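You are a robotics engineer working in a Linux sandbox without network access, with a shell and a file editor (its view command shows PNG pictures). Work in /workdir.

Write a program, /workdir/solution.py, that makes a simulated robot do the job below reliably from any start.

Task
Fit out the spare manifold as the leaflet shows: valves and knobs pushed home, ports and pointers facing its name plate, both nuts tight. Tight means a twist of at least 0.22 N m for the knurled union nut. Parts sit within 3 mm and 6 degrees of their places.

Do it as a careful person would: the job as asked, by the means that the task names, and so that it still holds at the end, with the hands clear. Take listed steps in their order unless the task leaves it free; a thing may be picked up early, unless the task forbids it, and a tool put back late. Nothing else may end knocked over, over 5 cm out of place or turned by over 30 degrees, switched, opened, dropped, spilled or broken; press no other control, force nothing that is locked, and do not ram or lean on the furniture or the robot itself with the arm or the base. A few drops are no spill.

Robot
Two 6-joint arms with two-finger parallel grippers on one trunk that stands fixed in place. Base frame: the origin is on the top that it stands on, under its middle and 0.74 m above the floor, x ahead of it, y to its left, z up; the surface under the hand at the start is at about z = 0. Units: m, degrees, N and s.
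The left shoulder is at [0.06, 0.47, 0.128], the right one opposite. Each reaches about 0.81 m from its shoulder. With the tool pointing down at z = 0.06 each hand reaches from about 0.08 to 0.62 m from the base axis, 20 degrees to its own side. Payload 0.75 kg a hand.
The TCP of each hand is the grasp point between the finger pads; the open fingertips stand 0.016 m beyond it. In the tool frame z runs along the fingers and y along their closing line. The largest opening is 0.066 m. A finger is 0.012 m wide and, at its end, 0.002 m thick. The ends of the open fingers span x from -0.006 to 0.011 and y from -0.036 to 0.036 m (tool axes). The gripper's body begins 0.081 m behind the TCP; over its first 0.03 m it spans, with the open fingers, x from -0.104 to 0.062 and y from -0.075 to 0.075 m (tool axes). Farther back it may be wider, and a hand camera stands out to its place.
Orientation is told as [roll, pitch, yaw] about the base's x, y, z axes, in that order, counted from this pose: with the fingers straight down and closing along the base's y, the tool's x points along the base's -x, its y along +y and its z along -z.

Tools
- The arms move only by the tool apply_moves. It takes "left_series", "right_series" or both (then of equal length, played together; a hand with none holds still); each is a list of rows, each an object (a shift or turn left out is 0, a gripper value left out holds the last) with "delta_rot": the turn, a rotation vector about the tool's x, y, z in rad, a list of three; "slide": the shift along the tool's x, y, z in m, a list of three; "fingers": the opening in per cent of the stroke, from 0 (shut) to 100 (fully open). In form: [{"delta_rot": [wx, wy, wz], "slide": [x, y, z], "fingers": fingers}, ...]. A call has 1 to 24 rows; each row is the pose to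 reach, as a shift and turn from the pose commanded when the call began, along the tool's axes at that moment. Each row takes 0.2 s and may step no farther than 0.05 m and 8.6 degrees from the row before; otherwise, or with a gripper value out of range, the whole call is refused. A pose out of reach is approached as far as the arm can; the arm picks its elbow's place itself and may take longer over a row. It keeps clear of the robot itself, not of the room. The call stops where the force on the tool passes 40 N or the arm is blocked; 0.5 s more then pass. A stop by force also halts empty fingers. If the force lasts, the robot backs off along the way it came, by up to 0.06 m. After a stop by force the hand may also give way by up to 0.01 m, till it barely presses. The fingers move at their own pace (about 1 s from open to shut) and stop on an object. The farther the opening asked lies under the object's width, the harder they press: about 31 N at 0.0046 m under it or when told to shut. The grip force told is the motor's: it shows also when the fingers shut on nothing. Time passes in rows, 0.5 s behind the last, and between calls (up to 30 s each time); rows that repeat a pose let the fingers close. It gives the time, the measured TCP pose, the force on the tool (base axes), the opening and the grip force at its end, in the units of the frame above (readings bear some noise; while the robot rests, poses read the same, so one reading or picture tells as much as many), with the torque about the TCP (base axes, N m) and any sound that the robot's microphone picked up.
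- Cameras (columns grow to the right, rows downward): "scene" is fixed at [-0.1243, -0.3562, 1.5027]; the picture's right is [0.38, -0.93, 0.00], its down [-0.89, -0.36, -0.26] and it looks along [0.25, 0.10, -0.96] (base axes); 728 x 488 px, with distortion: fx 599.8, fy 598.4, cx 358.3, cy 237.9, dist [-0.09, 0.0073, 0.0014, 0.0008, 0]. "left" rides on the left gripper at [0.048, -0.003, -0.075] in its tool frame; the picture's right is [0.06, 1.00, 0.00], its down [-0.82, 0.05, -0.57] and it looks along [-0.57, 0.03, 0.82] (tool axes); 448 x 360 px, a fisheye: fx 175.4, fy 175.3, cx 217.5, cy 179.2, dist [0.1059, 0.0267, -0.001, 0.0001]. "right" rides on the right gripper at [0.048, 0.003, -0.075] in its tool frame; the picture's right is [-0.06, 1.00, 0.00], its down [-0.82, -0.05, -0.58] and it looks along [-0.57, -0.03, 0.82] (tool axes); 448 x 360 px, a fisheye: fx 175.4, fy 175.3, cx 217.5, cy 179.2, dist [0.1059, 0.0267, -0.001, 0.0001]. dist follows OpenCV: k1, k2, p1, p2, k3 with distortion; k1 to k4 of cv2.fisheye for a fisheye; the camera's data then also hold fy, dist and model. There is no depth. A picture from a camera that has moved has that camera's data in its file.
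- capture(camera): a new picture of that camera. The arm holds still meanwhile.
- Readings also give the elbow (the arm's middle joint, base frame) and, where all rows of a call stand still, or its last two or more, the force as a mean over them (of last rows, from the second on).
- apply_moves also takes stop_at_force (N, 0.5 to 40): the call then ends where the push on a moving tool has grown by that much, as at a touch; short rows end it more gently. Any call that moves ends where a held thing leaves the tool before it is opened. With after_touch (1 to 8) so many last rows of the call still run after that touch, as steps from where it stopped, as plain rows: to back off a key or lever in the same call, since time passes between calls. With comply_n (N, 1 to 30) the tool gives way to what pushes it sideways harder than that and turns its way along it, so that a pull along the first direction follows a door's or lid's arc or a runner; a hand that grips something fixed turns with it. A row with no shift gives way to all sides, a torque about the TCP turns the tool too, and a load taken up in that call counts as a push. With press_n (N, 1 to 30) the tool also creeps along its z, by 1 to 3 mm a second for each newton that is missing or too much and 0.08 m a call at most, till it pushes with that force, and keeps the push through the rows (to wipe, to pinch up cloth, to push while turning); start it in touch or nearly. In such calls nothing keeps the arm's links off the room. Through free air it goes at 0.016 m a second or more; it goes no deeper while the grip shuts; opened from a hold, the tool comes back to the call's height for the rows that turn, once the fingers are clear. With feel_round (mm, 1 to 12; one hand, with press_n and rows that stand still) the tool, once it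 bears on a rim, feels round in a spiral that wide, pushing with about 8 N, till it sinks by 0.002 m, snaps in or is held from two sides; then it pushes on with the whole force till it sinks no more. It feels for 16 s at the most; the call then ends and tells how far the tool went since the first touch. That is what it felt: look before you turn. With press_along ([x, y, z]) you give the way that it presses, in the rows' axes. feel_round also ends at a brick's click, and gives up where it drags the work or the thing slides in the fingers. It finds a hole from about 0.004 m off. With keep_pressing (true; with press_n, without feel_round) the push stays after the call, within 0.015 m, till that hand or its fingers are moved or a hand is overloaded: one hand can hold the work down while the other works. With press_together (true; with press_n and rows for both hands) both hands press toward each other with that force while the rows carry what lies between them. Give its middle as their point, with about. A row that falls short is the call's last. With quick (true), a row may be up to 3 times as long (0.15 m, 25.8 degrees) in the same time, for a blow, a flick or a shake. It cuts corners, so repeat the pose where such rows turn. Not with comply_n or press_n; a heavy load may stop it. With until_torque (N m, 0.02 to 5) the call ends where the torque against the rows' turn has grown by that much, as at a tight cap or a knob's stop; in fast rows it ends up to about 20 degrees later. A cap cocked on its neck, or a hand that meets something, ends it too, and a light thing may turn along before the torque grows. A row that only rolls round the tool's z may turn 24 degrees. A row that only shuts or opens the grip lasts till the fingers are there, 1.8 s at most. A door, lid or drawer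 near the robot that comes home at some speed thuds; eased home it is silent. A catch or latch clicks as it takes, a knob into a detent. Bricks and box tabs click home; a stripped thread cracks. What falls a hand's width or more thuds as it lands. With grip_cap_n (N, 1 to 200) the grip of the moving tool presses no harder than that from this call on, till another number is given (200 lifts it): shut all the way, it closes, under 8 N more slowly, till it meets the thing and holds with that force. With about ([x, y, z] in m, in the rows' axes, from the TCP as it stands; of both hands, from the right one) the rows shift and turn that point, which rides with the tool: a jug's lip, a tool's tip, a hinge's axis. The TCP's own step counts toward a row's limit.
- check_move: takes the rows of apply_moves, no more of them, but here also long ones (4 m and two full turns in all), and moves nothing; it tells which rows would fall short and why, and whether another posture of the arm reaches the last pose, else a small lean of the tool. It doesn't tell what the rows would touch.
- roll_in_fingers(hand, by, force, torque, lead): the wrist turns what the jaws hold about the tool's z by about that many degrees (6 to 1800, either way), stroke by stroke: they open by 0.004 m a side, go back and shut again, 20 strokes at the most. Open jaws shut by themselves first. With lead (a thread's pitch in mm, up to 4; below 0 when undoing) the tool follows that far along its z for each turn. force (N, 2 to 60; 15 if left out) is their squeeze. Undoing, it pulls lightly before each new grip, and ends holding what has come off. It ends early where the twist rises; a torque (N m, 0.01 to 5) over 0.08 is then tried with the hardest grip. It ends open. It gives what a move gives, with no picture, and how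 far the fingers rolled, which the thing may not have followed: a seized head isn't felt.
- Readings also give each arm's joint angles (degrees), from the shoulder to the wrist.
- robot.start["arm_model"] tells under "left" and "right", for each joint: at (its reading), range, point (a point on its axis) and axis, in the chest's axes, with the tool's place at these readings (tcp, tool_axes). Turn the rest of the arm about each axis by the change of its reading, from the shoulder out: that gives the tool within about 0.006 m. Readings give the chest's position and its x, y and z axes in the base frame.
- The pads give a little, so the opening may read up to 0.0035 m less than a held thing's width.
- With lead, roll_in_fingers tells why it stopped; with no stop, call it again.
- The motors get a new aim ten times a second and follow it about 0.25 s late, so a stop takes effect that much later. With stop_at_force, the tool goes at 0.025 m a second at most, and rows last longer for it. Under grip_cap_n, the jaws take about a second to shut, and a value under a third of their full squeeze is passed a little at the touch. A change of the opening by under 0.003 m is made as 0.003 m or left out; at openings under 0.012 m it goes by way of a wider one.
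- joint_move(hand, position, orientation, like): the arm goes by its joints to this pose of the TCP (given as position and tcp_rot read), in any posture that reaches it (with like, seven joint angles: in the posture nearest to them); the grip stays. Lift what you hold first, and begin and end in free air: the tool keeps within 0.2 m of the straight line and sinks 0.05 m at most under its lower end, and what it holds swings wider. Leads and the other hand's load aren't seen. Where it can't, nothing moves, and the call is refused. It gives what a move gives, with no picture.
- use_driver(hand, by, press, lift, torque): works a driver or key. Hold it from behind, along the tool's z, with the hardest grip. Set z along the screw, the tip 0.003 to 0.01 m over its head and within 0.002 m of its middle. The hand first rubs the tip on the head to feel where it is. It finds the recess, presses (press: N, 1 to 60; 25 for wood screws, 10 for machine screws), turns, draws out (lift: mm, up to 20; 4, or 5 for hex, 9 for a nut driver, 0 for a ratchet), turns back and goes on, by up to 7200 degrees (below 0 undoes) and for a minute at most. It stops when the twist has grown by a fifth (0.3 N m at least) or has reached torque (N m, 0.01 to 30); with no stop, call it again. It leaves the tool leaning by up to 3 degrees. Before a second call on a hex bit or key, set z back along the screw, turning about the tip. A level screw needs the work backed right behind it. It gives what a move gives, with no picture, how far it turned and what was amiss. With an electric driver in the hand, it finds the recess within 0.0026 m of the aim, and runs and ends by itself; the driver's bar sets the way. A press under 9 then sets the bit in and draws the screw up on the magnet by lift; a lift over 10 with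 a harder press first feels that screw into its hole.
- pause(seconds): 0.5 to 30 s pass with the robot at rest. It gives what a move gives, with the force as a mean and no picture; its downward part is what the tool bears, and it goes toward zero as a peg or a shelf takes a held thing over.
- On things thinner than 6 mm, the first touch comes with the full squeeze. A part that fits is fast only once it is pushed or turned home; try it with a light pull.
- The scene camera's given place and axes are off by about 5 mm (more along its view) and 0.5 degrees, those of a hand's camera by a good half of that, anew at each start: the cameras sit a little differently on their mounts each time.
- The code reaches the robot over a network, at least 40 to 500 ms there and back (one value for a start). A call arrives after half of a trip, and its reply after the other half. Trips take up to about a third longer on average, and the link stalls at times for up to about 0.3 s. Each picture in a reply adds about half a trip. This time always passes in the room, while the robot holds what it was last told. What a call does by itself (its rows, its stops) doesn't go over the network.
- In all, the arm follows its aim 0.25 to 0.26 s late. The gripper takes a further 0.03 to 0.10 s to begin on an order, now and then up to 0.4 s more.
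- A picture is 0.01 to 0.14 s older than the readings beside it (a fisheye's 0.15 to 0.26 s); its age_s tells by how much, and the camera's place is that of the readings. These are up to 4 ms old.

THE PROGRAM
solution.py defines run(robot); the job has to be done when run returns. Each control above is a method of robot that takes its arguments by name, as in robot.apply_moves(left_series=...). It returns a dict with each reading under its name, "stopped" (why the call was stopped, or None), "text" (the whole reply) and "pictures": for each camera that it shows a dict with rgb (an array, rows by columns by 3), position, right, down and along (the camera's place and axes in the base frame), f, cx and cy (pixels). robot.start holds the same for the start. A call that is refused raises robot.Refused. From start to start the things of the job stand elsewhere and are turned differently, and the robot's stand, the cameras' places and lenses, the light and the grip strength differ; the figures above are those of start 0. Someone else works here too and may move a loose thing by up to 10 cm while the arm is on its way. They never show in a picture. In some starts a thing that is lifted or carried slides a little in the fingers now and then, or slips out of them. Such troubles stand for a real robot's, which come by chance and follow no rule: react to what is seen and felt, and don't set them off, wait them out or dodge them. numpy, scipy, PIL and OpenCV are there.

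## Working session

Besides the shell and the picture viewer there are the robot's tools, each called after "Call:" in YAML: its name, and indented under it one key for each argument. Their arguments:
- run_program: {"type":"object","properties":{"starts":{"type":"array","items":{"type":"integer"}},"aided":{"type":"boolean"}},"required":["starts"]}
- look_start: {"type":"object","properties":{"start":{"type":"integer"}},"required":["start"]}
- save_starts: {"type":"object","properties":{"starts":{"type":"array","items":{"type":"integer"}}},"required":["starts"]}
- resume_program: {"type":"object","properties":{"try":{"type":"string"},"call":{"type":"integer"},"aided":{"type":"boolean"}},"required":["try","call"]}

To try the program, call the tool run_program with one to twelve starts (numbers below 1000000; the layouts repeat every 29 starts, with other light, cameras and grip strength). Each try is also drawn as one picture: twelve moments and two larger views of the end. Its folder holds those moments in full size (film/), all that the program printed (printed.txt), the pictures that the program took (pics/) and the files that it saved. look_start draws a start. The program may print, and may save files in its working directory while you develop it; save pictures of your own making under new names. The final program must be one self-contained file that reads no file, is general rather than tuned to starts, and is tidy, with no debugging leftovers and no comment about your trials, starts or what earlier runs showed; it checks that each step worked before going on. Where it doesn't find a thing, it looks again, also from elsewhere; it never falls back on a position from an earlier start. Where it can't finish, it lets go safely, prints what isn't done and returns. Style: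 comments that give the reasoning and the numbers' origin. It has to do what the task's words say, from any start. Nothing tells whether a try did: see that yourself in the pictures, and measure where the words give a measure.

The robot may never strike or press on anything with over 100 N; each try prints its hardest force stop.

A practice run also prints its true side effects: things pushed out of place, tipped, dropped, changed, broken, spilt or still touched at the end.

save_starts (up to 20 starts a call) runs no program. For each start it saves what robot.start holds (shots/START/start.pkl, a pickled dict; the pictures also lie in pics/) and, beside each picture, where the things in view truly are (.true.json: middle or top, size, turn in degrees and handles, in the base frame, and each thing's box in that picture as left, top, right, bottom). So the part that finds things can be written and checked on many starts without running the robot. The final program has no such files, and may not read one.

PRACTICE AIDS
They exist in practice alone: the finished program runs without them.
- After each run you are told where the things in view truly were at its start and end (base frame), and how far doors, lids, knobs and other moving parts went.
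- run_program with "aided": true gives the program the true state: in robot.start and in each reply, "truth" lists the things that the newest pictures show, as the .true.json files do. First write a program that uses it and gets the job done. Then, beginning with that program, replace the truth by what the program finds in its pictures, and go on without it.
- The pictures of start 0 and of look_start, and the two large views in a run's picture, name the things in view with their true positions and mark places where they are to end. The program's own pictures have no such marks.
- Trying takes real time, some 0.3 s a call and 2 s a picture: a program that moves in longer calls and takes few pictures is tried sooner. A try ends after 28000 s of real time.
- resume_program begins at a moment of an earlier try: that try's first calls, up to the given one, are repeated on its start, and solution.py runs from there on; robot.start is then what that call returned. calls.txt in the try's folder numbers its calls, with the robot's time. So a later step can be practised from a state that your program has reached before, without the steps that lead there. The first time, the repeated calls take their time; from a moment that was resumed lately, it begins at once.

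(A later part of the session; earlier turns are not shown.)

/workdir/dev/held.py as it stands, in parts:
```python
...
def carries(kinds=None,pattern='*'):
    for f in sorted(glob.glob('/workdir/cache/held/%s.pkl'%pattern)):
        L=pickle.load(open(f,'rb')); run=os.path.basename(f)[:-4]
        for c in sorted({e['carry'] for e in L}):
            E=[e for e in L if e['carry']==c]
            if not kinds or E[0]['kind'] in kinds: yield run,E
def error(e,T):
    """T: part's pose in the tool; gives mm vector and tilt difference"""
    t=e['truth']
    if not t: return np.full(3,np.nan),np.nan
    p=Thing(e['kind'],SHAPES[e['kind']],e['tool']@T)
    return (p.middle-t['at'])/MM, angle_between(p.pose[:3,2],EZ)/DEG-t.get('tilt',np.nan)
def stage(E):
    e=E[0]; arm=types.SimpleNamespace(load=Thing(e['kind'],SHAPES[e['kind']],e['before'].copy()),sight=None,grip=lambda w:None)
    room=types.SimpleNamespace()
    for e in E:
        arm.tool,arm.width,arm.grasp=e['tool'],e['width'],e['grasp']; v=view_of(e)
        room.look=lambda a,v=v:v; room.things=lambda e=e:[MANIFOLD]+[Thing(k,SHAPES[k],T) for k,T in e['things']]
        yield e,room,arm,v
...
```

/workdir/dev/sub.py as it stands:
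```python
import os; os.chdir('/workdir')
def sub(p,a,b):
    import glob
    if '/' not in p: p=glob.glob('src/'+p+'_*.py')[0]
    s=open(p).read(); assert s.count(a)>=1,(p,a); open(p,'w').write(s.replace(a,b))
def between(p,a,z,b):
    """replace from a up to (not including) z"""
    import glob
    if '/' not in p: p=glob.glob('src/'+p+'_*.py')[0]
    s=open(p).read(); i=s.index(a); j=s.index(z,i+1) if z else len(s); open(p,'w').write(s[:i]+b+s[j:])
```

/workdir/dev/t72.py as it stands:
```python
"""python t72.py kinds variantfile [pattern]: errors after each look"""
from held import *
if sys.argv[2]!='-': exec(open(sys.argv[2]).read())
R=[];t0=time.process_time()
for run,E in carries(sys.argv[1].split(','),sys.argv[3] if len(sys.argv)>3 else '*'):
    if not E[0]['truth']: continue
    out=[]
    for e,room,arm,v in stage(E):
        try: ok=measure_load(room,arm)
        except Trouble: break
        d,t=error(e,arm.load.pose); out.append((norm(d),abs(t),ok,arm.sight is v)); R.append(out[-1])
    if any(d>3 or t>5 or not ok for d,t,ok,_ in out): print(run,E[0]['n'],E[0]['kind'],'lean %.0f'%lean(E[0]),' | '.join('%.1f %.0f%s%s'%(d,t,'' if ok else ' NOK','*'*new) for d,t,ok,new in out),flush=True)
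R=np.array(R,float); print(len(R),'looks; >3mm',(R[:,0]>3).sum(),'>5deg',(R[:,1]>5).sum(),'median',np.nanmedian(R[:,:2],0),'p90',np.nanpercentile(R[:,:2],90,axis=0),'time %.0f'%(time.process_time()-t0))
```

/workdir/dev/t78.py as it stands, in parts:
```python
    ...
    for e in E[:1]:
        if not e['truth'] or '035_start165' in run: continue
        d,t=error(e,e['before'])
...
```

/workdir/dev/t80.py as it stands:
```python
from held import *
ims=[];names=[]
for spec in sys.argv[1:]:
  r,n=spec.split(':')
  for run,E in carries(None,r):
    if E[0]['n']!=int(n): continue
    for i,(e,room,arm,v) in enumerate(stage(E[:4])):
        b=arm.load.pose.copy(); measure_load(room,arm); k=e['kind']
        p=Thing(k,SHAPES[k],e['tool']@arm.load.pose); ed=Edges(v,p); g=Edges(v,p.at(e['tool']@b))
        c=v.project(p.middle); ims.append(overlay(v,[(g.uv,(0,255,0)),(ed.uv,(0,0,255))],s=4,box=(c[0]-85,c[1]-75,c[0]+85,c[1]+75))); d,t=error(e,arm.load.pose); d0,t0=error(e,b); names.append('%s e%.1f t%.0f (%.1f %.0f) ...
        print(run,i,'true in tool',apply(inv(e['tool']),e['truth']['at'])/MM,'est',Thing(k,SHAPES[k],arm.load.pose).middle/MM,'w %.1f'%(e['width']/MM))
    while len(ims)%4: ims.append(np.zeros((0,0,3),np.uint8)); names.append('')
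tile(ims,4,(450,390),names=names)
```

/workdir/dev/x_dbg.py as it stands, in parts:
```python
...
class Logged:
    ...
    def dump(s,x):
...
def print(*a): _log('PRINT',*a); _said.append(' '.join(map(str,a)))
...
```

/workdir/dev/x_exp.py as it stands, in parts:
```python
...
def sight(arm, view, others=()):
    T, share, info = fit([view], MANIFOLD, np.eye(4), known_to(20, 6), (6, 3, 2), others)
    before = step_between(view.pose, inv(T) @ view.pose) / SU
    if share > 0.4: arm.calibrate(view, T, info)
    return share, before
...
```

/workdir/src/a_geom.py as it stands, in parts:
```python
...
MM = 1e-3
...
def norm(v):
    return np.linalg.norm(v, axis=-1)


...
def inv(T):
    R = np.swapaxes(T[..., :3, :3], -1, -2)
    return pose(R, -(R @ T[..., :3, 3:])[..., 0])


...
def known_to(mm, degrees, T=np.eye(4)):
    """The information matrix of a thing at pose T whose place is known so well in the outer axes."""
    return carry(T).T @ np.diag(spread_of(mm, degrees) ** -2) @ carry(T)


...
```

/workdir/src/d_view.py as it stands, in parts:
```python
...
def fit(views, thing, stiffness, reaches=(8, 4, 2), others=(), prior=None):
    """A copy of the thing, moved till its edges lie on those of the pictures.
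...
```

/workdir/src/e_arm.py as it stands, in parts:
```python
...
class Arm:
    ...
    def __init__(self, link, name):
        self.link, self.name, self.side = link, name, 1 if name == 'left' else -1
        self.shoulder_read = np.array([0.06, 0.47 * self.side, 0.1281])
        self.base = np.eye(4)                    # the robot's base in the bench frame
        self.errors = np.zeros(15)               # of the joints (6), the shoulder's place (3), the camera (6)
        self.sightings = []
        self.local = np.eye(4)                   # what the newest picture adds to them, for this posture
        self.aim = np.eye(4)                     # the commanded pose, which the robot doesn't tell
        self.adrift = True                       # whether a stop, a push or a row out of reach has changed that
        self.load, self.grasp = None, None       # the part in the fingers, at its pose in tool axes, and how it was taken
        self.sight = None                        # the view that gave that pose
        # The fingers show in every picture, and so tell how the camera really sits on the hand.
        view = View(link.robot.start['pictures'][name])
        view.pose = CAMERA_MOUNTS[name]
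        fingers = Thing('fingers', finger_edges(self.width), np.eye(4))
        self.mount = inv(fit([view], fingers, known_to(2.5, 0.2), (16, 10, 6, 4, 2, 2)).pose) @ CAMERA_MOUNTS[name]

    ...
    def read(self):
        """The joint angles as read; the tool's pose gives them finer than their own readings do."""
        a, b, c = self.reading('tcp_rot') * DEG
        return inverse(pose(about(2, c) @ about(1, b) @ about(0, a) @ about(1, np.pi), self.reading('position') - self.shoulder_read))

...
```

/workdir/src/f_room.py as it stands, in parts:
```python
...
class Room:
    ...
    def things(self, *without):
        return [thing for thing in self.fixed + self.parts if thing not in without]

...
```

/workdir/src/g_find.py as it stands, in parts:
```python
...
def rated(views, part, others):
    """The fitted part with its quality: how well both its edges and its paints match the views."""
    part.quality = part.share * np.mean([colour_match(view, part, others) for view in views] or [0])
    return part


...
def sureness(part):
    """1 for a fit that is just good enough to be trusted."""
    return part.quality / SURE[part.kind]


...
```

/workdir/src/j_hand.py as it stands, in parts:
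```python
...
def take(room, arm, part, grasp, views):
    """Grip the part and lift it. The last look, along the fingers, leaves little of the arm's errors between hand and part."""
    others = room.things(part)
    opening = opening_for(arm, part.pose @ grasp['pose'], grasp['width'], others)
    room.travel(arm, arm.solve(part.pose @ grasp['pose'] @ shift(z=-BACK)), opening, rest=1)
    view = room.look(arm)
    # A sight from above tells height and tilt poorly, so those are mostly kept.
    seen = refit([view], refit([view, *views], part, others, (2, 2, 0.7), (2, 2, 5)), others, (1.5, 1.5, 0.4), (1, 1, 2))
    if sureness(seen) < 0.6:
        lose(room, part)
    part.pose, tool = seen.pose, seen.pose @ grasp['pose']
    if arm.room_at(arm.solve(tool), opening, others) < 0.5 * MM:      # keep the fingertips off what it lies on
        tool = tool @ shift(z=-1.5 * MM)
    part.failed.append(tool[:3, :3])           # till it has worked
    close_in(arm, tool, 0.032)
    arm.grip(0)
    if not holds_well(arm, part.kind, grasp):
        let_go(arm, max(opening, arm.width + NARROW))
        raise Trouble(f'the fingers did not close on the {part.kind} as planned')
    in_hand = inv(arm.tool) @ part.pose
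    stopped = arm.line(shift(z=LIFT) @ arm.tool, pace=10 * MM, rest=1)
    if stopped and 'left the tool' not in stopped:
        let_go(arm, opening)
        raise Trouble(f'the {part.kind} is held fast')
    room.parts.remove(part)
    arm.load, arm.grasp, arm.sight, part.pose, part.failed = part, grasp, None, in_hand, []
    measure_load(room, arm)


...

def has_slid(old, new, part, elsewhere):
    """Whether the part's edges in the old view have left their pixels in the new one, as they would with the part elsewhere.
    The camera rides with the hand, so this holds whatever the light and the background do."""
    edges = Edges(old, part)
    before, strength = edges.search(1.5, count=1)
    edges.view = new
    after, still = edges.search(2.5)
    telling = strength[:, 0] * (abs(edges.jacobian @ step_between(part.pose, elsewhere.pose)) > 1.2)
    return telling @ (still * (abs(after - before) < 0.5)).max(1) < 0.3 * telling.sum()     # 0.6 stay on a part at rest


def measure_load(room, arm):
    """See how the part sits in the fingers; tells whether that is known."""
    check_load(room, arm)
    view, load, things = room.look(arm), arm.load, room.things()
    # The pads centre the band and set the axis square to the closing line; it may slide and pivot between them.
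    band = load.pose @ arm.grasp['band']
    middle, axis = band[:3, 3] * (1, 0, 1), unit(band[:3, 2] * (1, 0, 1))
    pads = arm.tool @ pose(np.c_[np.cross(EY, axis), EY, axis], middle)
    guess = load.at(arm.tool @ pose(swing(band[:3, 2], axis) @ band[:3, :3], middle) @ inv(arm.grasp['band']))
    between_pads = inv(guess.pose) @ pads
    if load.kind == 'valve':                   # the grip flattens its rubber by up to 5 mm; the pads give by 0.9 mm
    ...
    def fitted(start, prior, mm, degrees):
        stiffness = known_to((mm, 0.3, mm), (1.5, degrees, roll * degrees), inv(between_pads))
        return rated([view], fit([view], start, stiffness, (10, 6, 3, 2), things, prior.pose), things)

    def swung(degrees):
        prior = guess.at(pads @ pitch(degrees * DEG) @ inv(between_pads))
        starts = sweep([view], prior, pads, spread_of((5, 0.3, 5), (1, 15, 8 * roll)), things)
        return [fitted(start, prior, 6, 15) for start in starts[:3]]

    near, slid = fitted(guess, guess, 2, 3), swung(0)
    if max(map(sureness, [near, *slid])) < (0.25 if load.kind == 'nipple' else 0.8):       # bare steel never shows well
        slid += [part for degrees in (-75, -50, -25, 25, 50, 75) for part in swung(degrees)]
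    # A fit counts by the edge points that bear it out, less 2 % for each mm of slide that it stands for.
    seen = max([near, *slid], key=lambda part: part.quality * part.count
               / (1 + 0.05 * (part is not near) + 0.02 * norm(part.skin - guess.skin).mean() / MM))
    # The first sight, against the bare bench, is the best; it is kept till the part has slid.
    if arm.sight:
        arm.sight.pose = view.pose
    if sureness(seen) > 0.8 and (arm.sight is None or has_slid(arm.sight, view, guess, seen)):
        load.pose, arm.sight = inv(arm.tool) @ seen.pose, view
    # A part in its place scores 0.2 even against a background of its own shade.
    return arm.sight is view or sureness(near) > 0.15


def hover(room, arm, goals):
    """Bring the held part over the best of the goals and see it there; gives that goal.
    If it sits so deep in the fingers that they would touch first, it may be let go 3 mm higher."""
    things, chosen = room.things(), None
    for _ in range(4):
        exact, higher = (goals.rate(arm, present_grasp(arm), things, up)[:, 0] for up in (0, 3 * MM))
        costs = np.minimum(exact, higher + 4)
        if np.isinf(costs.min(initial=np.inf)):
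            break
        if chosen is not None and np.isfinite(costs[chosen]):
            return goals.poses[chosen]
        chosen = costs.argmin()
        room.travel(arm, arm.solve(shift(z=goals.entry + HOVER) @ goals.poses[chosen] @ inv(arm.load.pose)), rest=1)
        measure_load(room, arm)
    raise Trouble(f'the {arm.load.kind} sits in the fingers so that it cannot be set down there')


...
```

View /tmp/a.png

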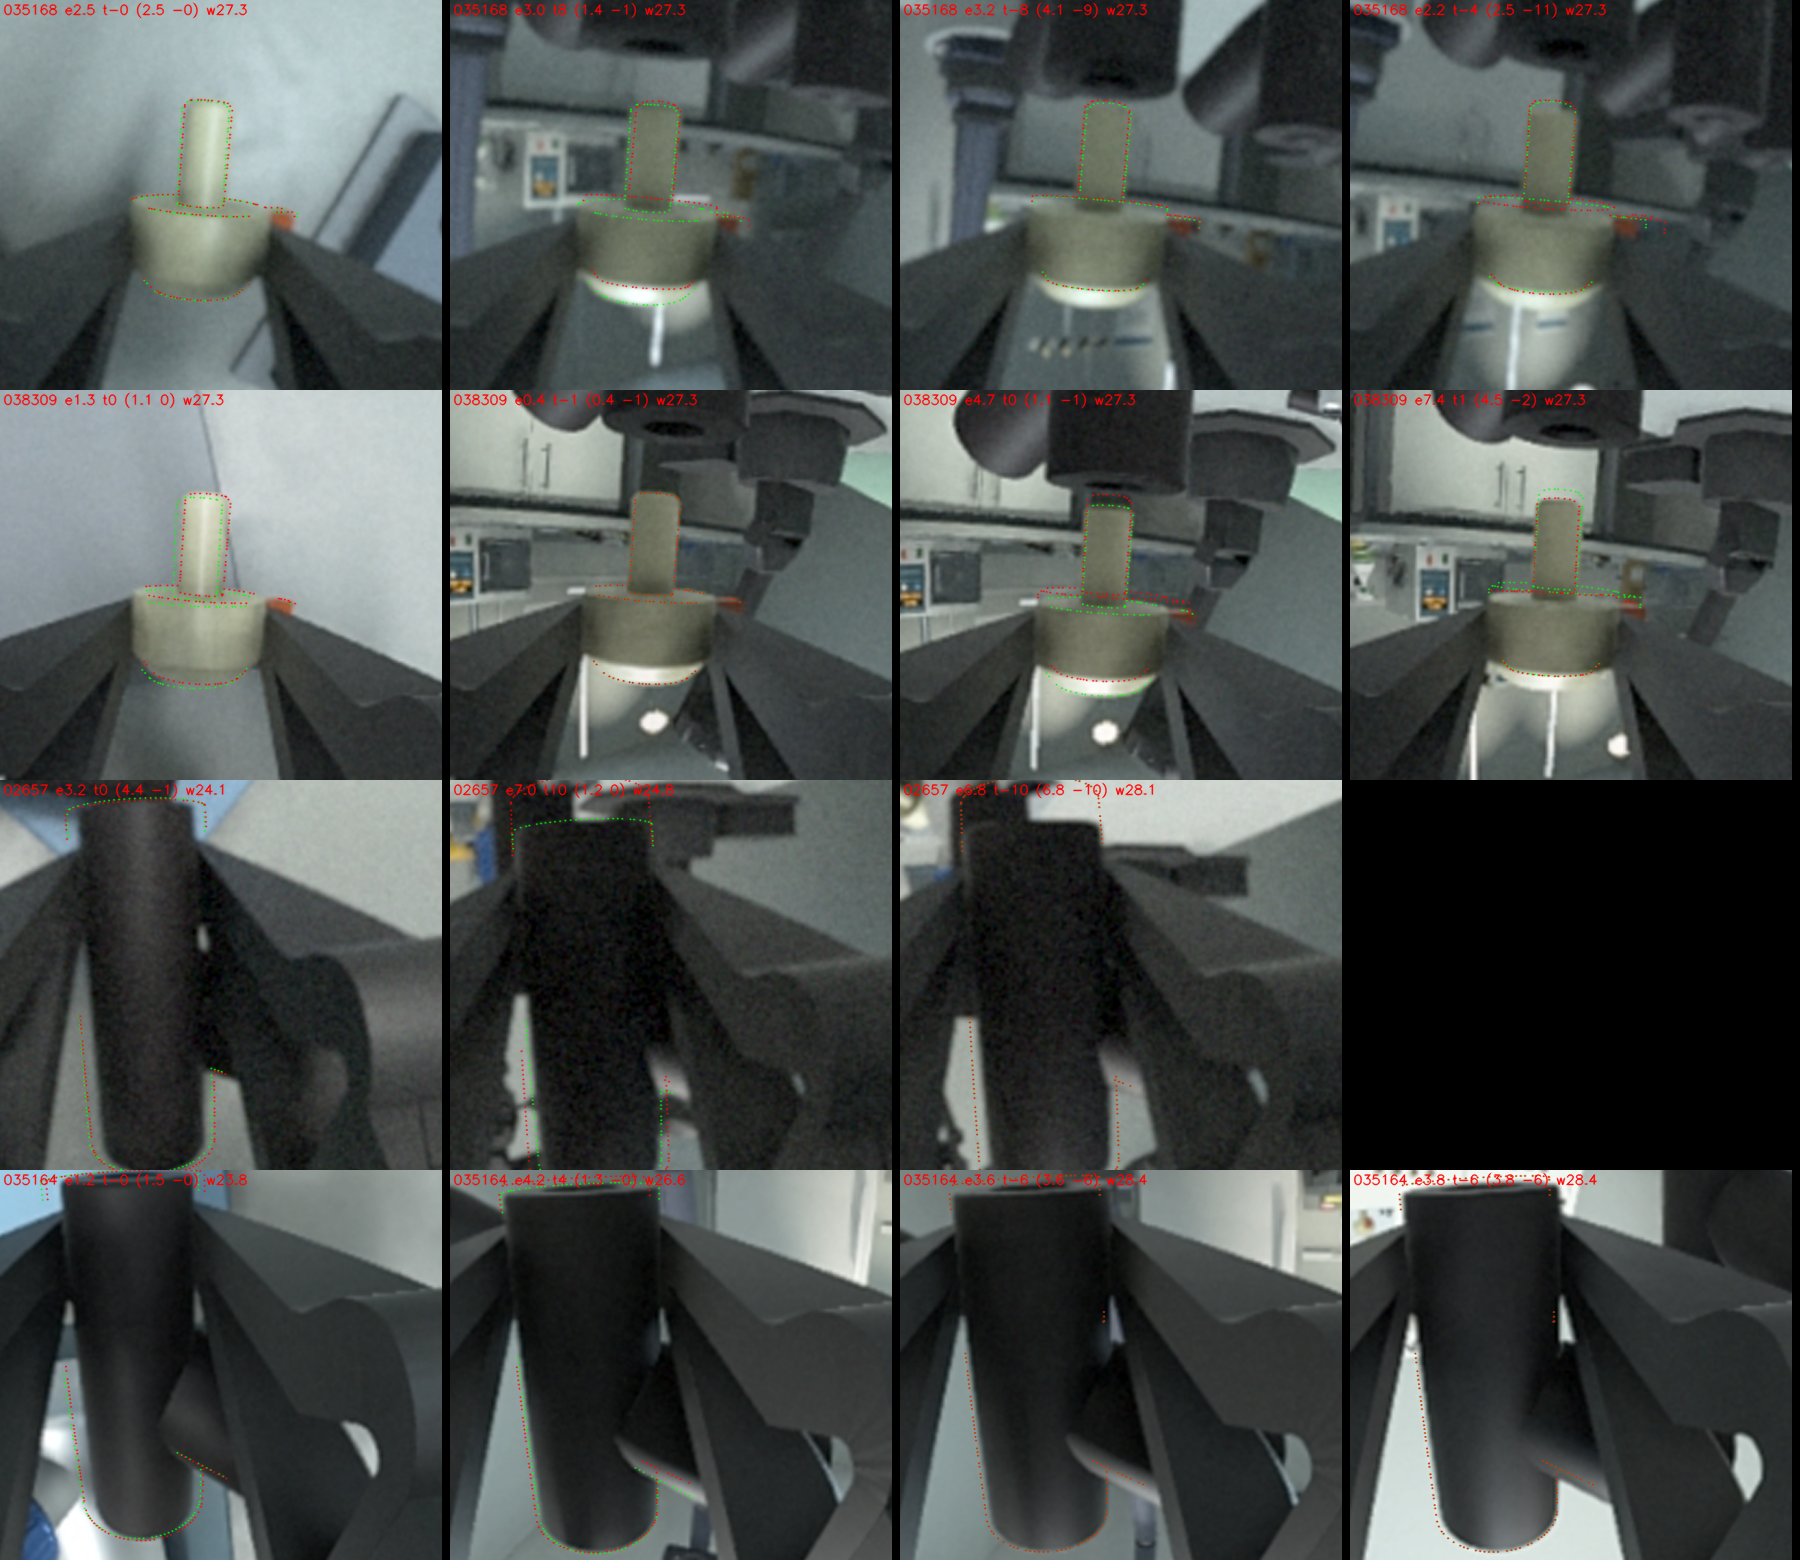

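```bash
cd /workdir/dev; export OMP_NUM_THREADS=1; cat > t81.py <<'EOF'
"""later looks: features of the update decision; the state follows the truth (update only if it helps)"""
from held import *
import held,lib
src=open('/workdir/src/j_hand.py').read(); a=src.index('def has_slid'); b=src.index('def hover'); code=src[a:b]
code=code.replace("return telling @ (still * (abs(after - before) < 0.5)).max(1) < 0.3 * telling.sum()","return telling @ (still * (abs(after - before) < 0.5)).max(1)/(telling.sum()+1e-9), telling.sum(), strength[:,0] @ (still * (abs(after - before) < 0.5)).max(1)/(strength[:,0].sum()+1e-9)")
code=code[:code.index("    if sureness(seen) > 0.8")]+"    return view,guess,near,seen\n"
exec(code,vars(lib)); R=[]
for run,E in carries(sys.argv[1].split(',')):
    if not E[0]['truth'] or '035_start165' in run: continue
    for i,(e,room,arm,v) in enumerate(stage(E[:6])):
        try: view,guess,near,seen=lib.measure_load(room,arm)
        except Trouble: break
        T=inv(arm.tool); dg,tg=error(e,T@guess.pose); ds,ts=error(e,T@seen.pose); fl=lambda t:min(abs(t),180-abs(t))
        eg,es=norm(dg)+.25*fl(tg),norm(ds)+.25*fl(ts)
        if arm.sight is not None:
            st,n,al=lib.has_slid(arm.sight,view,guess,seen); still=rated([view],fit([view],guess,known_to(.1,.1),(2,),room.things()),room.things())
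            R.append((run,e['n'],e['kind'],i,e['sunk'],eg,es,norm(seen.skin-guess.skin).mean()/MM,st,n,al,sureness(seen),sureness(near),sureness(still),seen.count/max(near.count,1),e['width']/MM-w0))
        if arm.sight is None or es<eg-1.5: arm.load.pose,arm.sight,w0=T@seen.pose,view,e['width']/MM
pickle.dump(R,open(sys.argv[2],'wb'))
EOF
(python t81.py knob,ring,plug /tmp/r1.pkl & python t81.py valve,nut,nipple /tmp/r2.pkl; wait); cat > t82.py <<'EOF'
import pickle,numpy as np
R=pickle.load(open('/tmp/r1.pkl','rb'))+pickle.load(open('/tmp/r2.pkl','rb')); print(len(R))
print('run n kind i sunk | e_guess e_seen | moved stay n stayall | s_seen s_near s_still cnt dw')
for title,f in (('helps',lambda r:r[6]<r[5]-1.5),('harms',lambda r:r[6]>r[5]+1.5 and r[8]<.45 and r[11]>.7)):
    print(title)
    for r in sorted(filter(f,R),key=lambda r:(r[2],r[8])): print('%s %d %s %d %d | %.1f %.1f | %.1f %.2f %.0f %.2f | %.2f %.2f %.2f %.2f %.1f'%r)
EOF
python t82.py
```

```text
1712
run n kind i sunk | e_guess e_seen | moved stay n stayall | s_seen s_near s_still cnt dw
helps
039_start338 548 knob 1 0 | 3.0 1.4 | 2.8 0.00 8 0.27 | 1.83 1.83 1.48 1.00 0.0
029_start121 800 knob 1 0 | 2.9 0.6 | 2.3 0.00 75 0.00 | 2.13 2.13 0.33 1.00 -0.4
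035_start167 542 knob 2 0 | 2.6 0.4 | 2.2 0.06 22 0.33 | 1.91 1.91 1.52 1.00 0.0
027_start113 650 knob 1 0 | 2.2 0.6 | 2.2 0.07 5 0.15 | 1.76 1.76 1.39 1.00 -0.2
027_start109 720 knob 1 0 | 2.3 0.5 | 2.5 0.08 28 0.28 | 1.99 1.99 1.14 1.00 0.0
029_start125 587 knob 2 0 | 2.1 0.6 | 1.8 0.19 9 0.40 | 1.55 1.55 1.30 1.00 0.0
036_start313 1264 knob 3 1 | 2.3 0.5 | 1.8 0.31 6 0.37 | 1.60 1.60 1.37 1.00 0.0
026_start50 582 knob 1 0 | 2.8 1.0 | 2.0 0.38 8 0.43 | 2.07 2.07 1.85 1.00 0.0
028_start112 92 nipple 2 0 | 2.9 0.8 | 1.9 0.00 0 0.69 | 0.83 0.83 0.75 1.00 0.0
038_start311 151 nipple 5 2 | 3.6 1.4 | 2.3 0.00 57 0.04 | 0.74 0.74 0.34 1.00 0.0
039_start343 138 nipple 3 1 | 4.2 2.5 | 3.9 0.01 58 0.03 | 0.93 0.93 0.28 1.00 0.0
028_start112 90 nipple 1 0 | 7.4 2.8 | 3.6 0.08 9 0.28 | 0.73 0.73 0.63 1.00 0.0
039_start337 114 nipple 1 0 | 2.9 1.3 | 2.0 0.17 25 0.54 | 1.04 1.04 0.56 1.00 0.0
027_start112 332 nipple 2 0 | 3.6 1.3 | 2.0 0.22 41 0.25 | 1.14 1.14 0.97 1.00 0.0
029_start121 177 nipple 2 0 | 2.4 0.4 | 1.8 0.33 38 0.47 | 0.98 0.98 0.72 1.00 0.0
039_start339 332 nut 1 0 | 4.2 1.2 | 3.2 0.00 49 0.24 | 1.37 1.37 0.76 1.00 0.0
027_start111 198 nut 1 0 | 3.6 0.5 | 3.3 0.01 33 0.22 | 1.19 1.19 0.68 1.00 -0.4
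030_start133 269 nut 1 0 | 2.7 1.1 | 2.7 0.01 82 0.11 | 1.34 1.34 0.49 1.00 0.0
036_start309 304 nut 1 0 | 4.4 2.4 | 2.3 0.03 57 0.22 | 1.29 1.29 0.54 1.00 0.0
039_start340 272 nut 1 0 | 3.1 0.9 | 2.4 0.03 68 0.13 | 1.25 1.25 0.65 1.00 -0.2
036_start309 455 nut 5 0 | 3.7 1.1 | 2.1 0.04 54 0.06 | 1.20 1.20 0.39 1.00 0.2
027_start111 171 plug 1 0 | 5.6 1.9 | 3.7 0.02 68 0.08 | 1.27 1.27 0.31 1.00 0.0
036_start312 137 ring 1 0 | 5.7 3.3 | 2.8 0.00 12 0.09 | 1.09 1.09 0.63 1.00 -5.2
036_start310 152 ring 3 0 | 16.6 0.8 | 9.1 0.06 69 0.12 | 1.64 0.42 0.41 1.15 -5.1
036_start308 114 ring 1 0 | 6.1 2.2 | 3.9 0.09 46 0.14 | 1.29 1.29 0.74 1.00 -5.7
026_start91 433 valve 1 0 | 2.7 0.6 | 2.2 0.00 50 0.11 | 1.58 1.58 0.82 1.00 -0.4
030_start128 359 valve 1 0 | 46.6 28.5 | 34.3 0.00 31 0.00 | 0.80 0.03 0.03 0.42 -4.8
030_start137 595 valve 1 0 | 2.5 0.9 | 2.6 0.01 57 0.01 | 0.95 0.83 0.18 1.01 3.6
039_start339 562 valve 1 0 | 3.8 1.0 | 2.5 0.01 14 0.22 | 1.45 1.45 0.87 1.00 0.0
029_start117 578 valve 3 1 | 3.7 1.1 | 5.0 0.01 27 0.06 | 1.26 1.26 0.50 1.00 4.6
026_start91 555 valve 1 0 | 3.7 1.5 | 2.5 0.02 147 0.12 | 1.36 1.36 0.57 1.00 0.0
030_start133 457 valve 1 0 | 2.4 0.8 | 2.2 0.02 111 0.17 | 1.39 1.39 0.52 1.00 0.0
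038_start310 411 valve 1 0 | 3.2 1.0 | 3.1 0.03 95 0.02 | 1.01 1.01 0.26 1.00 1.6
026_start55 528 valve 2 0 | 2.7 1.0 | 1.8 0.09 45 0.12 | 1.38 1.38 1.00 1.00 4.8
harms
027_start109 583 knob 2 0 | 0.7 2.4 | 1.8 0.03 17 0.33 | 1.63 1.63 1.49 1.00 0.0
030_start128 779 knob 2 0 | 0.5 2.7 | 1.6 0.05 28 0.25 | 1.67 1.67 1.25 1.00 0.0
035_start168 739 knob 2 0 | 1.0 3.0 | 2.6 0.11 12 0.22 | 1.44 1.44 1.27 1.00 0.0
039_start342 590 knob 4 1 | 1.6 6.4 | 4.2 0.12 29 0.21 | 1.24 1.24 1.16 1.00 0.0
035_start168 746 knob 3 1 | 1.5 4.0 | 2.5 0.13 31 0.21 | 1.33 1.33 1.27 1.00 0.0
039_start338 736 knob 2 0 | 0.5 3.2 | 2.1 0.13 27 0.31 | 1.62 1.62 1.51 1.00 0.0
027_start111 642 knob 2 0 | 1.4 6.6 | 5.1 0.22 31 0.15 | 1.27 1.27 1.23 1.00 0.0
035_start168 736 knob 1 0 | 1.5 4.9 | 4.5 0.27 44 0.22 | 1.34 1.28 1.18 1.06 0.0
038_start309 449 knob 2 0 | 1.3 4.7 | 3.7 0.29 40 0.24 | 1.22 1.22 1.39 1.21 0.0
026_start91 656 knob 1 0 | 0.4 6.5 | 5.5 0.35 34 0.29 | 1.41 1.41 1.48 1.00 0.0
027_start110 557 knob 2 0 | 0.9 3.2 | 2.5 0.35 47 0.38 | 1.19 1.19 1.21 1.00 0.0
026_start91 660 knob 2 0 | 0.9 7.2 | 6.5 0.38 35 0.29 | 1.38 1.38 1.61 1.00 0.0
029_start125 583 knob 1 0 | 2.3 5.8 | 2.5 0.39 48 0.39 | 1.34 1.34 1.25 1.00 0.0
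026_start49 657 knob 2 0 | 1.2 6.1 | 4.1 0.39 49 0.34 | 1.71 1.71 1.57 1.00 0.0
038_start309 465 knob 5 2 | 1.3 8.5 | 5.9 0.41 27 0.35 | 1.41 1.41 1.57 1.00 0.0
036_start313 1257 knob 2 0 | 1.7 3.6 | 3.0 0.44 49 0.37 | 1.18 1.18 1.42 1.00 0.0
026_start50 650 knob 2 0 | 0.8 3.7 | 4.0 0.45 43 0.43 | 1.38 1.38 1.48 1.00 0.0
027_start110 553 knob 1 0 | 0.7 3.2 | 3.3 0.45 35 0.40 | 0.96 0.96 1.30 1.00 0.0
028_start110 100 nipple 1 0 | 1.5 3.3 | 1.8 0.00 0 0.76 | 1.52 1.52 1.47 1.00 0.0
028_start110 102 nipple 2 0 | 0.7 2.4 | 1.7 0.00 0 0.79 | 1.51 1.51 1.48 1.00 0.0
039_start343 127 nipple 1 0 | 1.1 7.9 | 4.9 0.38 42 0.46 | 0.82 0.88 0.86 1.21 0.0
039_start342 169 nut 1 0 | 0.9 4.1 | 3.3 0.29 51 0.59 | 1.05 1.05 1.00 1.00 0.0
039_start342 172 nut 2 0 | 0.5 4.3 | 3.4 0.31 50 0.60 | 1.12 1.12 1.02 1.00 0.0
027_start110 173 nut 2 0 | 0.9 4.9 | 4.2 0.35 40 0.46 | 1.10 1.10 1.05 1.00 0.0
039_start339 201 plug 1 0 | 1.1 3.3 | 2.9 0.06 32 0.23 | 1.02 1.02 1.07 1.00 0.0
029_start141 159 plug 2 0 | 1.2 7.8 | 5.2 0.11 36 0.32 | 0.93 0.80 0.92 1.04 0.0
036_start312 478 plug 4 1 | 0.7 3.7 | 3.7 0.12 41 0.16 | 1.12 1.08 0.57 1.08 0.0
038_start312 169 plug 1 0 | 1.5 4.5 | 2.8 0.13 40 0.21 | 0.98 0.98 1.01 1.12 0.0
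036_start310 515 plug 2 0 | 0.5 3.0 | 2.1 0.15 40 0.30 | 0.97 0.97 1.11 1.00 0.0
036_start310 272 plug 2 0 | 0.5 4.2 | 3.2 0.22 34 0.44 | 1.11 1.05 1.12 1.04 0.0
036_start311 854 plug 2 0 | 0.6 6.5 | 5.1 0.23 36 0.33 | 1.13 1.04 1.20 1.05 0.0
029_start121 200 plug 2 0 | 1.6 3.5 | 4.1 0.28 45 0.48 | 0.78 0.78 0.94 1.00 0.0
035_start163 136 plug 2 0 | 1.2 3.8 | 2.9 0.30 44 0.43 | 0.79 0.79 1.05 1.00 0.0
026_start49 172 plug 2 0 | 1.1 3.6 | 2.7 0.30 38 0.42 | 0.92 0.88 0.93 1.04 0.0
036_start312 239 plug 2 0 | 1.1 6.0 | 4.3 0.33 40 0.40 | 0.97 0.88 1.15 1.01 0.0
027_start105 164 plug 2 0 | 1.1 2.8 | 2.8 0.36 43 0.50 | 0.98 0.98 1.09 1.00 0.0
029_start118 144 plug 1 0 | 0.9 9.4 | 6.4 0.41 42 0.44 | 1.09 0.90 1.03 1.05 0.0
036_start313 72 ring 2 0 | 1.8 3.5 | 1.1 0.00 0 0.51 | 1.45 1.45 1.33 1.00 0.0
036_start313 747 ring 3 1 | 1.5 3.1 | 1.4 0.00 0 0.65 | 1.45 1.45 1.34 1.00 0.0
036_start313 751 ring 4 1 | 1.0 2.7 | 1.6 0.00 0 0.61 | 1.44 1.44 1.33 1.00 0.0
036_start313 757 ring 5 2 | 1.1 3.3 | 2.1 0.00 0 0.58 | 1.49 1.49 1.25 1.00 0.0
038_start310 95 ring 1 0 | 1.6 3.5 | 1.5 0.00 0 0.48 | 1.31 1.28 1.17 1.05 0.0
036_start313 203 ring 2 0 | 1.1 8.8 | 8.1 0.11 33 0.54 | 1.18 1.18 1.42 1.00 0.0
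036_start313 112 ring 4 1 | 0.7 5.5 | 4.4 0.13 28 0.26 | 1.09 1.09 1.27 1.00 0.0
028_start113 243 ring 2 0 | 1.3 9.2 | 7.8 0.29 33 0.53 | 1.08 1.08 1.48 1.00 0.0
027_start110 97 ring 2 0 | 3.3 11.0 | 7.7 0.36 25 0.50 | 0.87 0.87 1.45 1.00 0.0
036_start313 102 ring 2 0 | 0.9 7.1 | 5.3 0.38 63 0.40 | 0.80 0.77 1.35 1.06 0.0
036_start313 438 ring 2 0 | 1.3 7.0 | 4.7 0.39 50 0.48 | 0.86 0.86 1.27 1.00 0.0
035_start163 393 valve 1 0 | 1.1 2.7 | 1.8 0.00 0 0.25 | 1.23 1.23 1.07 1.00 1.2
035_start166 396 valve 1 0 | 0.6 4.1 | 2.8 0.00 4 0.46 | 1.20 1.16 1.04 1.05 3.3
039_start340 410 valve 1 0 | 0.8 2.8 | 1.8 0.01 0 0.46 | 1.27 1.27 1.12 1.00 3.1
026_start81 396 valve 2 0 | 0.2 1.7 | 1.5 0.02 10 0.26 | 1.16 1.16 1.07 1.00 3.0
039_start343 432 valve 1 0 | 0.6 2.5 | 2.1 0.03 44 0.22 | 1.15 1.15 0.65 1.00 2.2
029_start123 384 valve 1 0 | 1.1 5.0 | 5.6 0.04 74 0.12 | 0.78 0.78 0.36 1.00 0.3
035_start164 435 valve 1 0 | 1.4 5.1 | 3.3 0.05 37 0.36 | 1.25 1.09 0.84 1.03 2.8
039_start343 372 valve 1 0 | 1.7 4.1 | 5.2 0.09 41 0.24 | 0.99 0.85 0.75 1.05 2.9
026_start57 438 valve 1 0 | 1.4 9.4 | 9.4 0.14 82 0.13 | 0.80 0.65 0.41 1.13 0.7
038_start311 540 valve 2 0 | 0.8 3.2 | 3.3 0.19 20 0.30 | 0.89 0.89 0.92 1.00 4.6
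038_start311 536 valve 1 0 | 0.7 3.3 | 3.0 0.34 28 0.63 | 1.08 1.08 1.16 1.00 0.0
```

```bash
cd /workdir/dev; cat > t83.py <<'EOF'
import pickle,numpy as np
R=pickle.load(open('/tmp/r1.pkl','rb'))+pickle.load(open('/tmp/r2.pkl','rb'))
A=np.array([r[5:] for r in R]); eg,es,mv,st,n,al,ss,sn,s0,cnt,dw=A.T; ratio=ss/(s0+1e-6)
def ev(name,m):
    e=np.where(m,es,eg); d=(es-eg)*m
    print('%-40s updates %4d  harm>1.5: %2d  harm>3: %2d  help: %2d  | mean %.3f  >3: %d >4: %d >6: %d'%(name,m.sum(),(d>1.5).sum(),(d>3).sum(),(d<-1.5).sum(),np.minimum(e,10).mean(),(e>3).sum(),(e>4).sum(),(e>6).sum()))
ev('never',ss<0); ev('present',(ss>.8)&(st<.3)); ev('present .7',(ss>.7)&(st<.3))
for r in (1.15,1.25,1.4,1.6,1.8):
  for s in (.7,.8):
    ev('ratio %.2f s %.1f'%(r,s),(ss>s)&(ratio>r)); ev('ratio %.2f s %.1f + slid'%(r,s),(ss>s)&(ratio>r)&(st<.3))
for r,e in zip(R,(es>eg+1.5)&(ss>.7)&(ratio>1.4)):
    if e: print('%s %d %s %d %d | %.1f %.1f | %.1f %.2f %.0f %.2f | %.2f %.2f %.2f %.2f %.1f'%r)
EOF
python t83.py
```

```text
never                                    updates    0  harm>1.5:  0  harm>3:  0  help:  0  | mean 1.265  >3: 44 >4: 21 >6: 11
present                                  updates 1548  harm>1.5: 36  harm>3: 14  help: 28  | mean 1.315  >3: 58 >4: 29 >6: 16
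present .7                               updates 1579  harm>1.5: 39  harm>3: 15  help: 31  | mean 1.317  >3: 59 >4: 29 >6: 15
ratio 1.15 s 0.7                         updates  211  harm>1.5: 10  harm>3:  4  help: 32  | mean 1.230  >3: 35 >4: 15 >6: 9
ratio 1.15 s 0.7 + slid                  updates  179  harm>1.5: 10  harm>3:  4  help: 30  | mean 1.235  >3: 34 >4: 16 >6: 9
ratio 1.15 s 0.8                         updates  196  harm>1.5:  9  harm>3:  3  help: 29  | mean 1.233  >3: 36 >4: 15 >6: 10
ratio 1.15 s 0.8 + slid                  updates  168  harm>1.5:  9  harm>3:  3  help: 27  | mean 1.238  >3: 35 >4: 16 >6: 10
ratio 1.25 s 0.7                         updates  132  harm>1.5:  7  harm>3:  3  help: 27  | mean 1.222  >3: 35 >4: 15 >6: 10
ratio 1.25 s 0.7 + slid                  updates  111  harm>1.5:  7  harm>3:  3  help: 26  | mean 1.228  >3: 35 >4: 16 >6: 10
ratio 1.25 s 0.8                         updates  122  harm>1.5:  6  harm>3:  2  help: 25  | mean 1.223  >3: 35 >4: 14 >6: 10
ratio 1.25 s 0.8 + slid                  updates  105  harm>1.5:  6  harm>3:  2  help: 24  | mean 1.227  >3: 35 >4: 15 >6: 10
ratio 1.40 s 0.7                         updates   91  harm>1.5:  5  harm>3:  3  help: 23  | mean 1.227  >3: 34 >4: 14 >6: 10
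ratio 1.40 s 0.7 + slid                  updates   81  harm>1.5:  5  harm>3:  3  help: 23  | mean 1.228  >3: 34 >4: 15 >6: 10
ratio 1.40 s 0.8                         updates   84  harm>1.5:  4  harm>3:  2  help: 21  | mean 1.227  >3: 34 >4: 13 >6: 10
ratio 1.40 s 0.8 + slid                  updates   76  harm>1.5:  4  harm>3:  2  help: 21  | mean 1.228  >3: 34 >4: 14 >6: 10
ratio 1.60 s 0.7                         updates   63  harm>1.5:  4  harm>3:  2  help: 23  | mean 1.227  >3: 32 >4: 14 >6: 10
ratio 1.60 s 0.7 + slid                  updates   60  harm>1.5:  4  harm>3:  2  help: 23  | mean 1.228  >3: 32 >4: 15 >6: 10
ratio 1.60 s 0.8                         updates   59  harm>1.5:  3  harm>3:  1  help: 21  | mean 1.227  >3: 32 >4: 13 >6: 10
ratio 1.60 s 0.8 + slid                  updates   56  harm>1.5:  3  harm>3:  1  help: 21  | mean 1.227  >3: 32 >4: 14 >6: 10
ratio 1.80 s 0.7                         updates   46  harm>1.5:  3  harm>3:  2  help: 18  | mean 1.237  >3: 35 >4: 16 >6: 11
ratio 1.80 s 0.7 + slid                  updates   44  harm>1.5:  3  harm>3:  2  help: 18  | mean 1.238  >3: 35 >4: 17 >6: 11
ratio 1.80 s 0.8                         updates   43  harm>1.5:  2  harm>3:  1  help: 16  | mean 1.236  >3: 35 >4: 15 >6: 11
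ratio 1.80 s 0.8 + slid                  updates   41  harm>1.5:  2  harm>3:  1  help: 16  | mean 1.237  >3: 35 >4: 16 >6: 11
036_start312 478 plug 4 1 | 0.7 3.7 | 3.7 0.12 41 0.16 | 1.12 1.08 0.57 1.08 0.0
026_start57 438 valve 1 0 | 1.4 9.4 | 9.4 0.14 82 0.13 | 0.80 0.65 0.41 1.13 0.7
029_start123 384 valve 1 0 | 1.1 5.0 | 5.6 0.04 74 0.12 | 0.78 0.78 0.36 1.00 0.3
035_start164 435 valve 1 0 | 1.4 5.1 | 3.3 0.05 37 0.36 | 1.25 1.09 0.84 1.03 2.8
039_start343 432 valve 1 0 | 0.6 2.5 | 2.1 0.03 44 0.22 | 1.15 1.15 0.65 1.00 2.2
```

```bash
cd /workdir/dev; export OMP_NUM_THREADS=1; grep -n "sight\b" ../src/*.py dbg*.py 2>/dev/null | grep -n "arm.sight\|self.sight"; cat > /tmp/e.py <<'EOF'
from sub import *
s=open('/workdir/src/j_hand.py').read()
a=s.index('def has_slid'); b=s.index('def measure_load'); s=s[:a]+s[b:]
open('/workdir/src/j_hand.py','w').write(s)
sub('j','''def measure_load(room, arm):
    """See how the part sits in the fingers; tells whether that is known."""
''','''def measure_load(room, arm, gain=1.3):
    """See how the part sits in the fingers; tells whether that is known. A lit bevel or a thing
    behind may pass for its edge, so a new pose has to match better than the old one by that gain."""
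''')
sub('j','''    near, slid = fitted(guess, guess, 2, 3), swung(0)
''','''    still, near, slid = fitted(guess, guess, 0.1, 0.1), fitted(guess, guess, 2, 3), swung(0)
''')
sub('j','''    # The first sight, against the bare bench, is the best; it is kept till the part has slid.
    if arm.sight:
        arm.sight.pose = view.pose
    if sureness(seen) > 0.8 and (arm.sight is None or has_slid(arm.sight, view, guess, seen)):
        load.pose, arm.sight = inv(arm.tool) @ seen.pose, view
    # A part in its place scores 0.2 even against a background of its own shade.
    return arm.sight is view or sureness(near) > 0.15
''','''    if sureness(seen) > max(0.7, gain * sureness(still)):
        load.pose = inv(arm.tool) @ seen.pose
        return True
    return sureness(near) > 0.15               # a part in its place scores 0.2 even against a background of its own shade
''')
sub('j','''    arm.load, arm.grasp, arm.sight, part.pose, part.failed = part, grasp, None, in_hand, []
    measure_load(room, arm)
''','''    arm.load, arm.grasp, part.pose, part.failed = part, grasp, in_hand, []
    measure_load(room, arm, gain=0)            # this first sight, against the bare bench, is the best
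''')
sub('e','''        self.sight = None                        # the view that gave that pose
''','')
EOF
python -c "import sys; sys.path.insert(0,'.'); exec(open('/tmp/e.py').read())"
sed -i 's/try: ok=measure_load(room,arm)/b=arm.load.pose\n        try: ok=measure_load(room,arm,*([0] if e is E[0] else []))/; s/arm.sight is v/arm.load.pose is not b/' t72.py
sed -i "s/if not E\[0\]\['truth'\]: continue/if not E[0]['truth'] or '035_start165' in run: continue/" t72.py
(python t72.py nipple,ring,plug,nut - > /tmp/o1.txt &  python t72.py valve,knob - > /tmp/o2.txt; wait); cat /tmp/o1.txt; echo; cat /tmp/o2.txt; grep -n "sight" dbg*.py *.py | grep "arm.sight" | cut -c1-150
```

```text
3:../src/e_arm.py:143:        self.sight = None                        # the view that gave that pose
16:../src/j_hand.py:96:    arm.load, arm.grasp, arm.sight, part.pose, part.failed = part, grasp, None, in_hand, []
18:../src/j_hand.py:155:    if arm.sight:
19:../src/j_hand.py:156:        arm.sight.pose = view.pose
20:../src/j_hand.py:157:    if sureness(seen) > 0.8 and (arm.sight is None or has_slid(arm.sight, view, guess, seen)):
21:../src/j_hand.py:158:        load.pose, arm.sight = inv(arm.tool) @ seen.pose, view
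22:../src/j_hand.py:160:    return arm.sight is view or sureness(near) > 0.15
027_start110 93 ring lean 0 2.1 1* | 2.1 1 | 3.1 1
027_start111 116 ring lean 30 0.9 1* | 4.3 0* | 0.9 1
028_start110 220 nipple lean 30 4.6 0* | 3.0 1 | 3.2 1
028_start112 87 nipple lean 0 5.7 6* | 5.8 6 | 6.0 6
028_start113 236 ring lean 0 0.9 178* | 1.4 179 | 0.9 179 | 0.7 173 | 1.0 174 | 0.6 174 | 1.1 174 | 1.4 174 | 0.4 170
028_start113 415 nipple lean 0 3.0 0* | 0.7 0 | 0.5 0
029_start124 143 plug lean 75 0.5 1* | 4.3 1 | 2.1 1
030_start126 156 ring lean 0 3.1 0* | 1.0 1 | 1.3 1
035_start168 221 nut lean 15 3.5 2* | 2.3 3 | 3.1 2
036_start308 111 ring lean 0 4.2 1* | 2.0 1* | 2.0 2
036_start309 75 ring lean 0 4.4 1* | 0.8 1 | 0.8 1
036_start309 190 nipple lean 0 1.5 0* | 3.8 1
036_start310 141 ring lean 0 7.0 2* | 7.1 2 | 7.2 2 | 0.4 1*
036_start311 481 ring lean 0 1.2 1* | 0.8 1 | 0.6 0 | 1.0 1* | 0.6 0 | 2.3 1* | 2.2 1 | 2.4 2 | 1.8 1 | 2.0 1 | 2.6 1 | 2.7 1 | 2.4 0 | 2.1 1 | 2.7 0 | 2.5 1 | 2.8 1 | 3.1 1 | 1.8 1*
036_start312 134 ring lean 0 4.6 1* | 2.9 2* | 3.2 3
036_start313 94 ring lean 0 1.0 0* | 1.9 0 | 0.9 0 | 0.9 2 | 0.7 0 | 2.3 2* | 2.7 2 | 2.5 0 | 3.3 1 | 3.2 1 | 3.4 1 | 3.7 1 | 3.6 1 | 3.6 0 | 3.4 3 | 3.4 1 | 0.9 1* | 1.9 1 | 2.1 1
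036_start313 431 ring lean 0 1.1 1* | 1.1 1 | 0.8 2 | 0.7 0 | 0.5 2 | 0.8 2 | 0.8 2 | 0.4 2 | 0.8 2 | 1.3 2 | 0.6 3 | 1.1 2 | 0.8 2 | 0.9 2 | 0.5 2 | 2.3 3* | 1.7 1 | 3.1 1 | 1.5 2*
039_start341 142 nipple lean 0 1.5 1* | 2.4 1 | 2.0 1 | 2.2 7 | 1.7 7
1479 looks; >3mm 30 >5deg 14 median [1.   0.65] p90 [1.9  1.71] time 127

026_start57 434 valve lean 60 3.2 0* | 7.0 10* | 0.8 3*
026_start57 664 knob lean 75 3.1 0* | 0.6 0 | 1.1 0
026_start81 490 valve lean 60 4.1 0* | 2.3 1 | 2.7 1
027_start110 493 valve lean 60 3.1 1* | 1.4 0 | 1.8 1
027_start113 646 knob lean 75 3.6 0* | 1.8 2 | 2.7 1
027_start114 736 knob lean 90 5.4 1* | 1.2 1
029_start123 700 knob lean 75 3.3 0* | 0.7 1 | 1.3 1
029_start124 751 knob lean 75 3.1 0* | 1.1 1 | 1.2 1
030_start127 767 knob lean 90 3.0 0* | 1.0 0 | 1.1 0
030_start128 356 valve lean 75 1.3 2* | 26.8 7* | 27.3 7
030_start128 483 valve lean 75 4.3 1* | 0.7 0 | 0.5 1
030_start144 821 knob lean 75 3.0 0* | 0.9 1 | 0.6 1
035_start160 443 valve lean 45 2.2 11* | 1.5 10* | 1.4 9
035_start168 668 valve lean 60 3.8 0* | 3.6 0* | 3.6 0 | 2.8 0* | 2.2 1
036_start310 621 valve lean 60 1.4 0* | 45.4 133 NOK | 43.4 124 NOK | 42.8 124 NOK | 42.7 6 NOK
039_start338 544 knob lean 90 3.1 1* | 2.9 0 | 2.9 1
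039_start339 689 knob lean 75 3.0 0* | 0.2 0 | 0.5 1
1302 looks; >3mm 23 >5deg 10 median [0.95 0.52] p90 [1.79 1.23] time 130
t55.py:11:    state=arm.load.pose.copy(),arm.sight; L=room.look; got=[]
t55.py:16:    old=arm.load.pose.copy(),arm.sight
t55.py:17:    arm.load.pose,arm.sight=state; room.look=lambda a:got[0]; S.check_load=lambda *a:None; t=time.time()
t55.py:21:    arm.load.pose,arm.sight=old
t81.py:15:        if arm.sight is not None:
t81.py:16:            st,n,al=lib.has_slid(arm.sight,view,guess,seen); still=rated([view],fit([view],guess,known_to(.1,.1),(2,),room.things()),room.th
t81.py:18:        if arm.sight is None or es<eg-1.5: arm.load.pose,arm.sight,w0=T@seen.pose,view,e['width']/MMgrep: dbg*.py: No such file or directory
```

```bash
cd /workdir/dev; export OMP_NUM_THREADS=1; sed -i 's/b=arm.load.pose.copy(); measure_load(room,arm); k/b=arm.load.pose.copy(); measure_load(room,arm,*([0] if i==0 else [])); k/; s/c=v.project(p.middle); ims/c=np.array([224,190]); ims/; s/c\[0\]-85,c\[1\]-75,c\[0\]+85,c\[1\]+75/c[0]-170,c[1]-150,c[0]+170,c[1]+150/' t80.py; python t80.py 030_start128:356 036_start310:621 035_start160:443 028_start112:87
```

```text
030_start128 0 true in tool [-20.3   20.15   0.59] est [-20.07  18.9    0.47] w 24.6
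030_start128 1 true in tool [-33.52  12.03  24.61] est [-11.06  18.73  11.59] w 19.8
030_start128 2 true in tool [-34.22  11.73  24.35] est [-11.06  18.73  11.59] w 19.6
036_start310 0 true in tool [-19.49  18.19  -2.78] est [-20.29  17.98  -1.59] w 23.7
036_start310 1 true in tool [24.21  8.99 -1.04] est [-20.29  17.98  -1.59] w 22.4
036_start310 2 true in tool [22.04  8.59 -2.36] est [-20.29  17.98  -1.59] w 22.4
036_start310 3 true in tool [21.58  8.95 -2.41] est [-20.29  17.98  -1.59] w 22.4
035_start160 0 true in tool [ 39.18 -20.34  15.95] est [ 40.71 -19.32  17.18] w 24.7
035_start160 1 true in tool [ 40.12 -18.6   15.94] est [ 40.19 -19.15  14.49] w 23.8
035_start160 2 true in tool [ 40.74 -18.96  15.71] est [ 40.19 -19.15  14.49] w 23.8
028_start112 0 true in tool [ 4.89 -0.25 11.68] est [ 2.25 -0.03 16.68] w 12.4
028_start112 1 true in tool [ 5.13 -0.58 11.67] est [ 2.25 -0.03 16.68] w 12.4
028_start112 2 true in tool [ 4.89  0.46 11.34] est [ 2.25 -0.03 16.68] w 12.4
```

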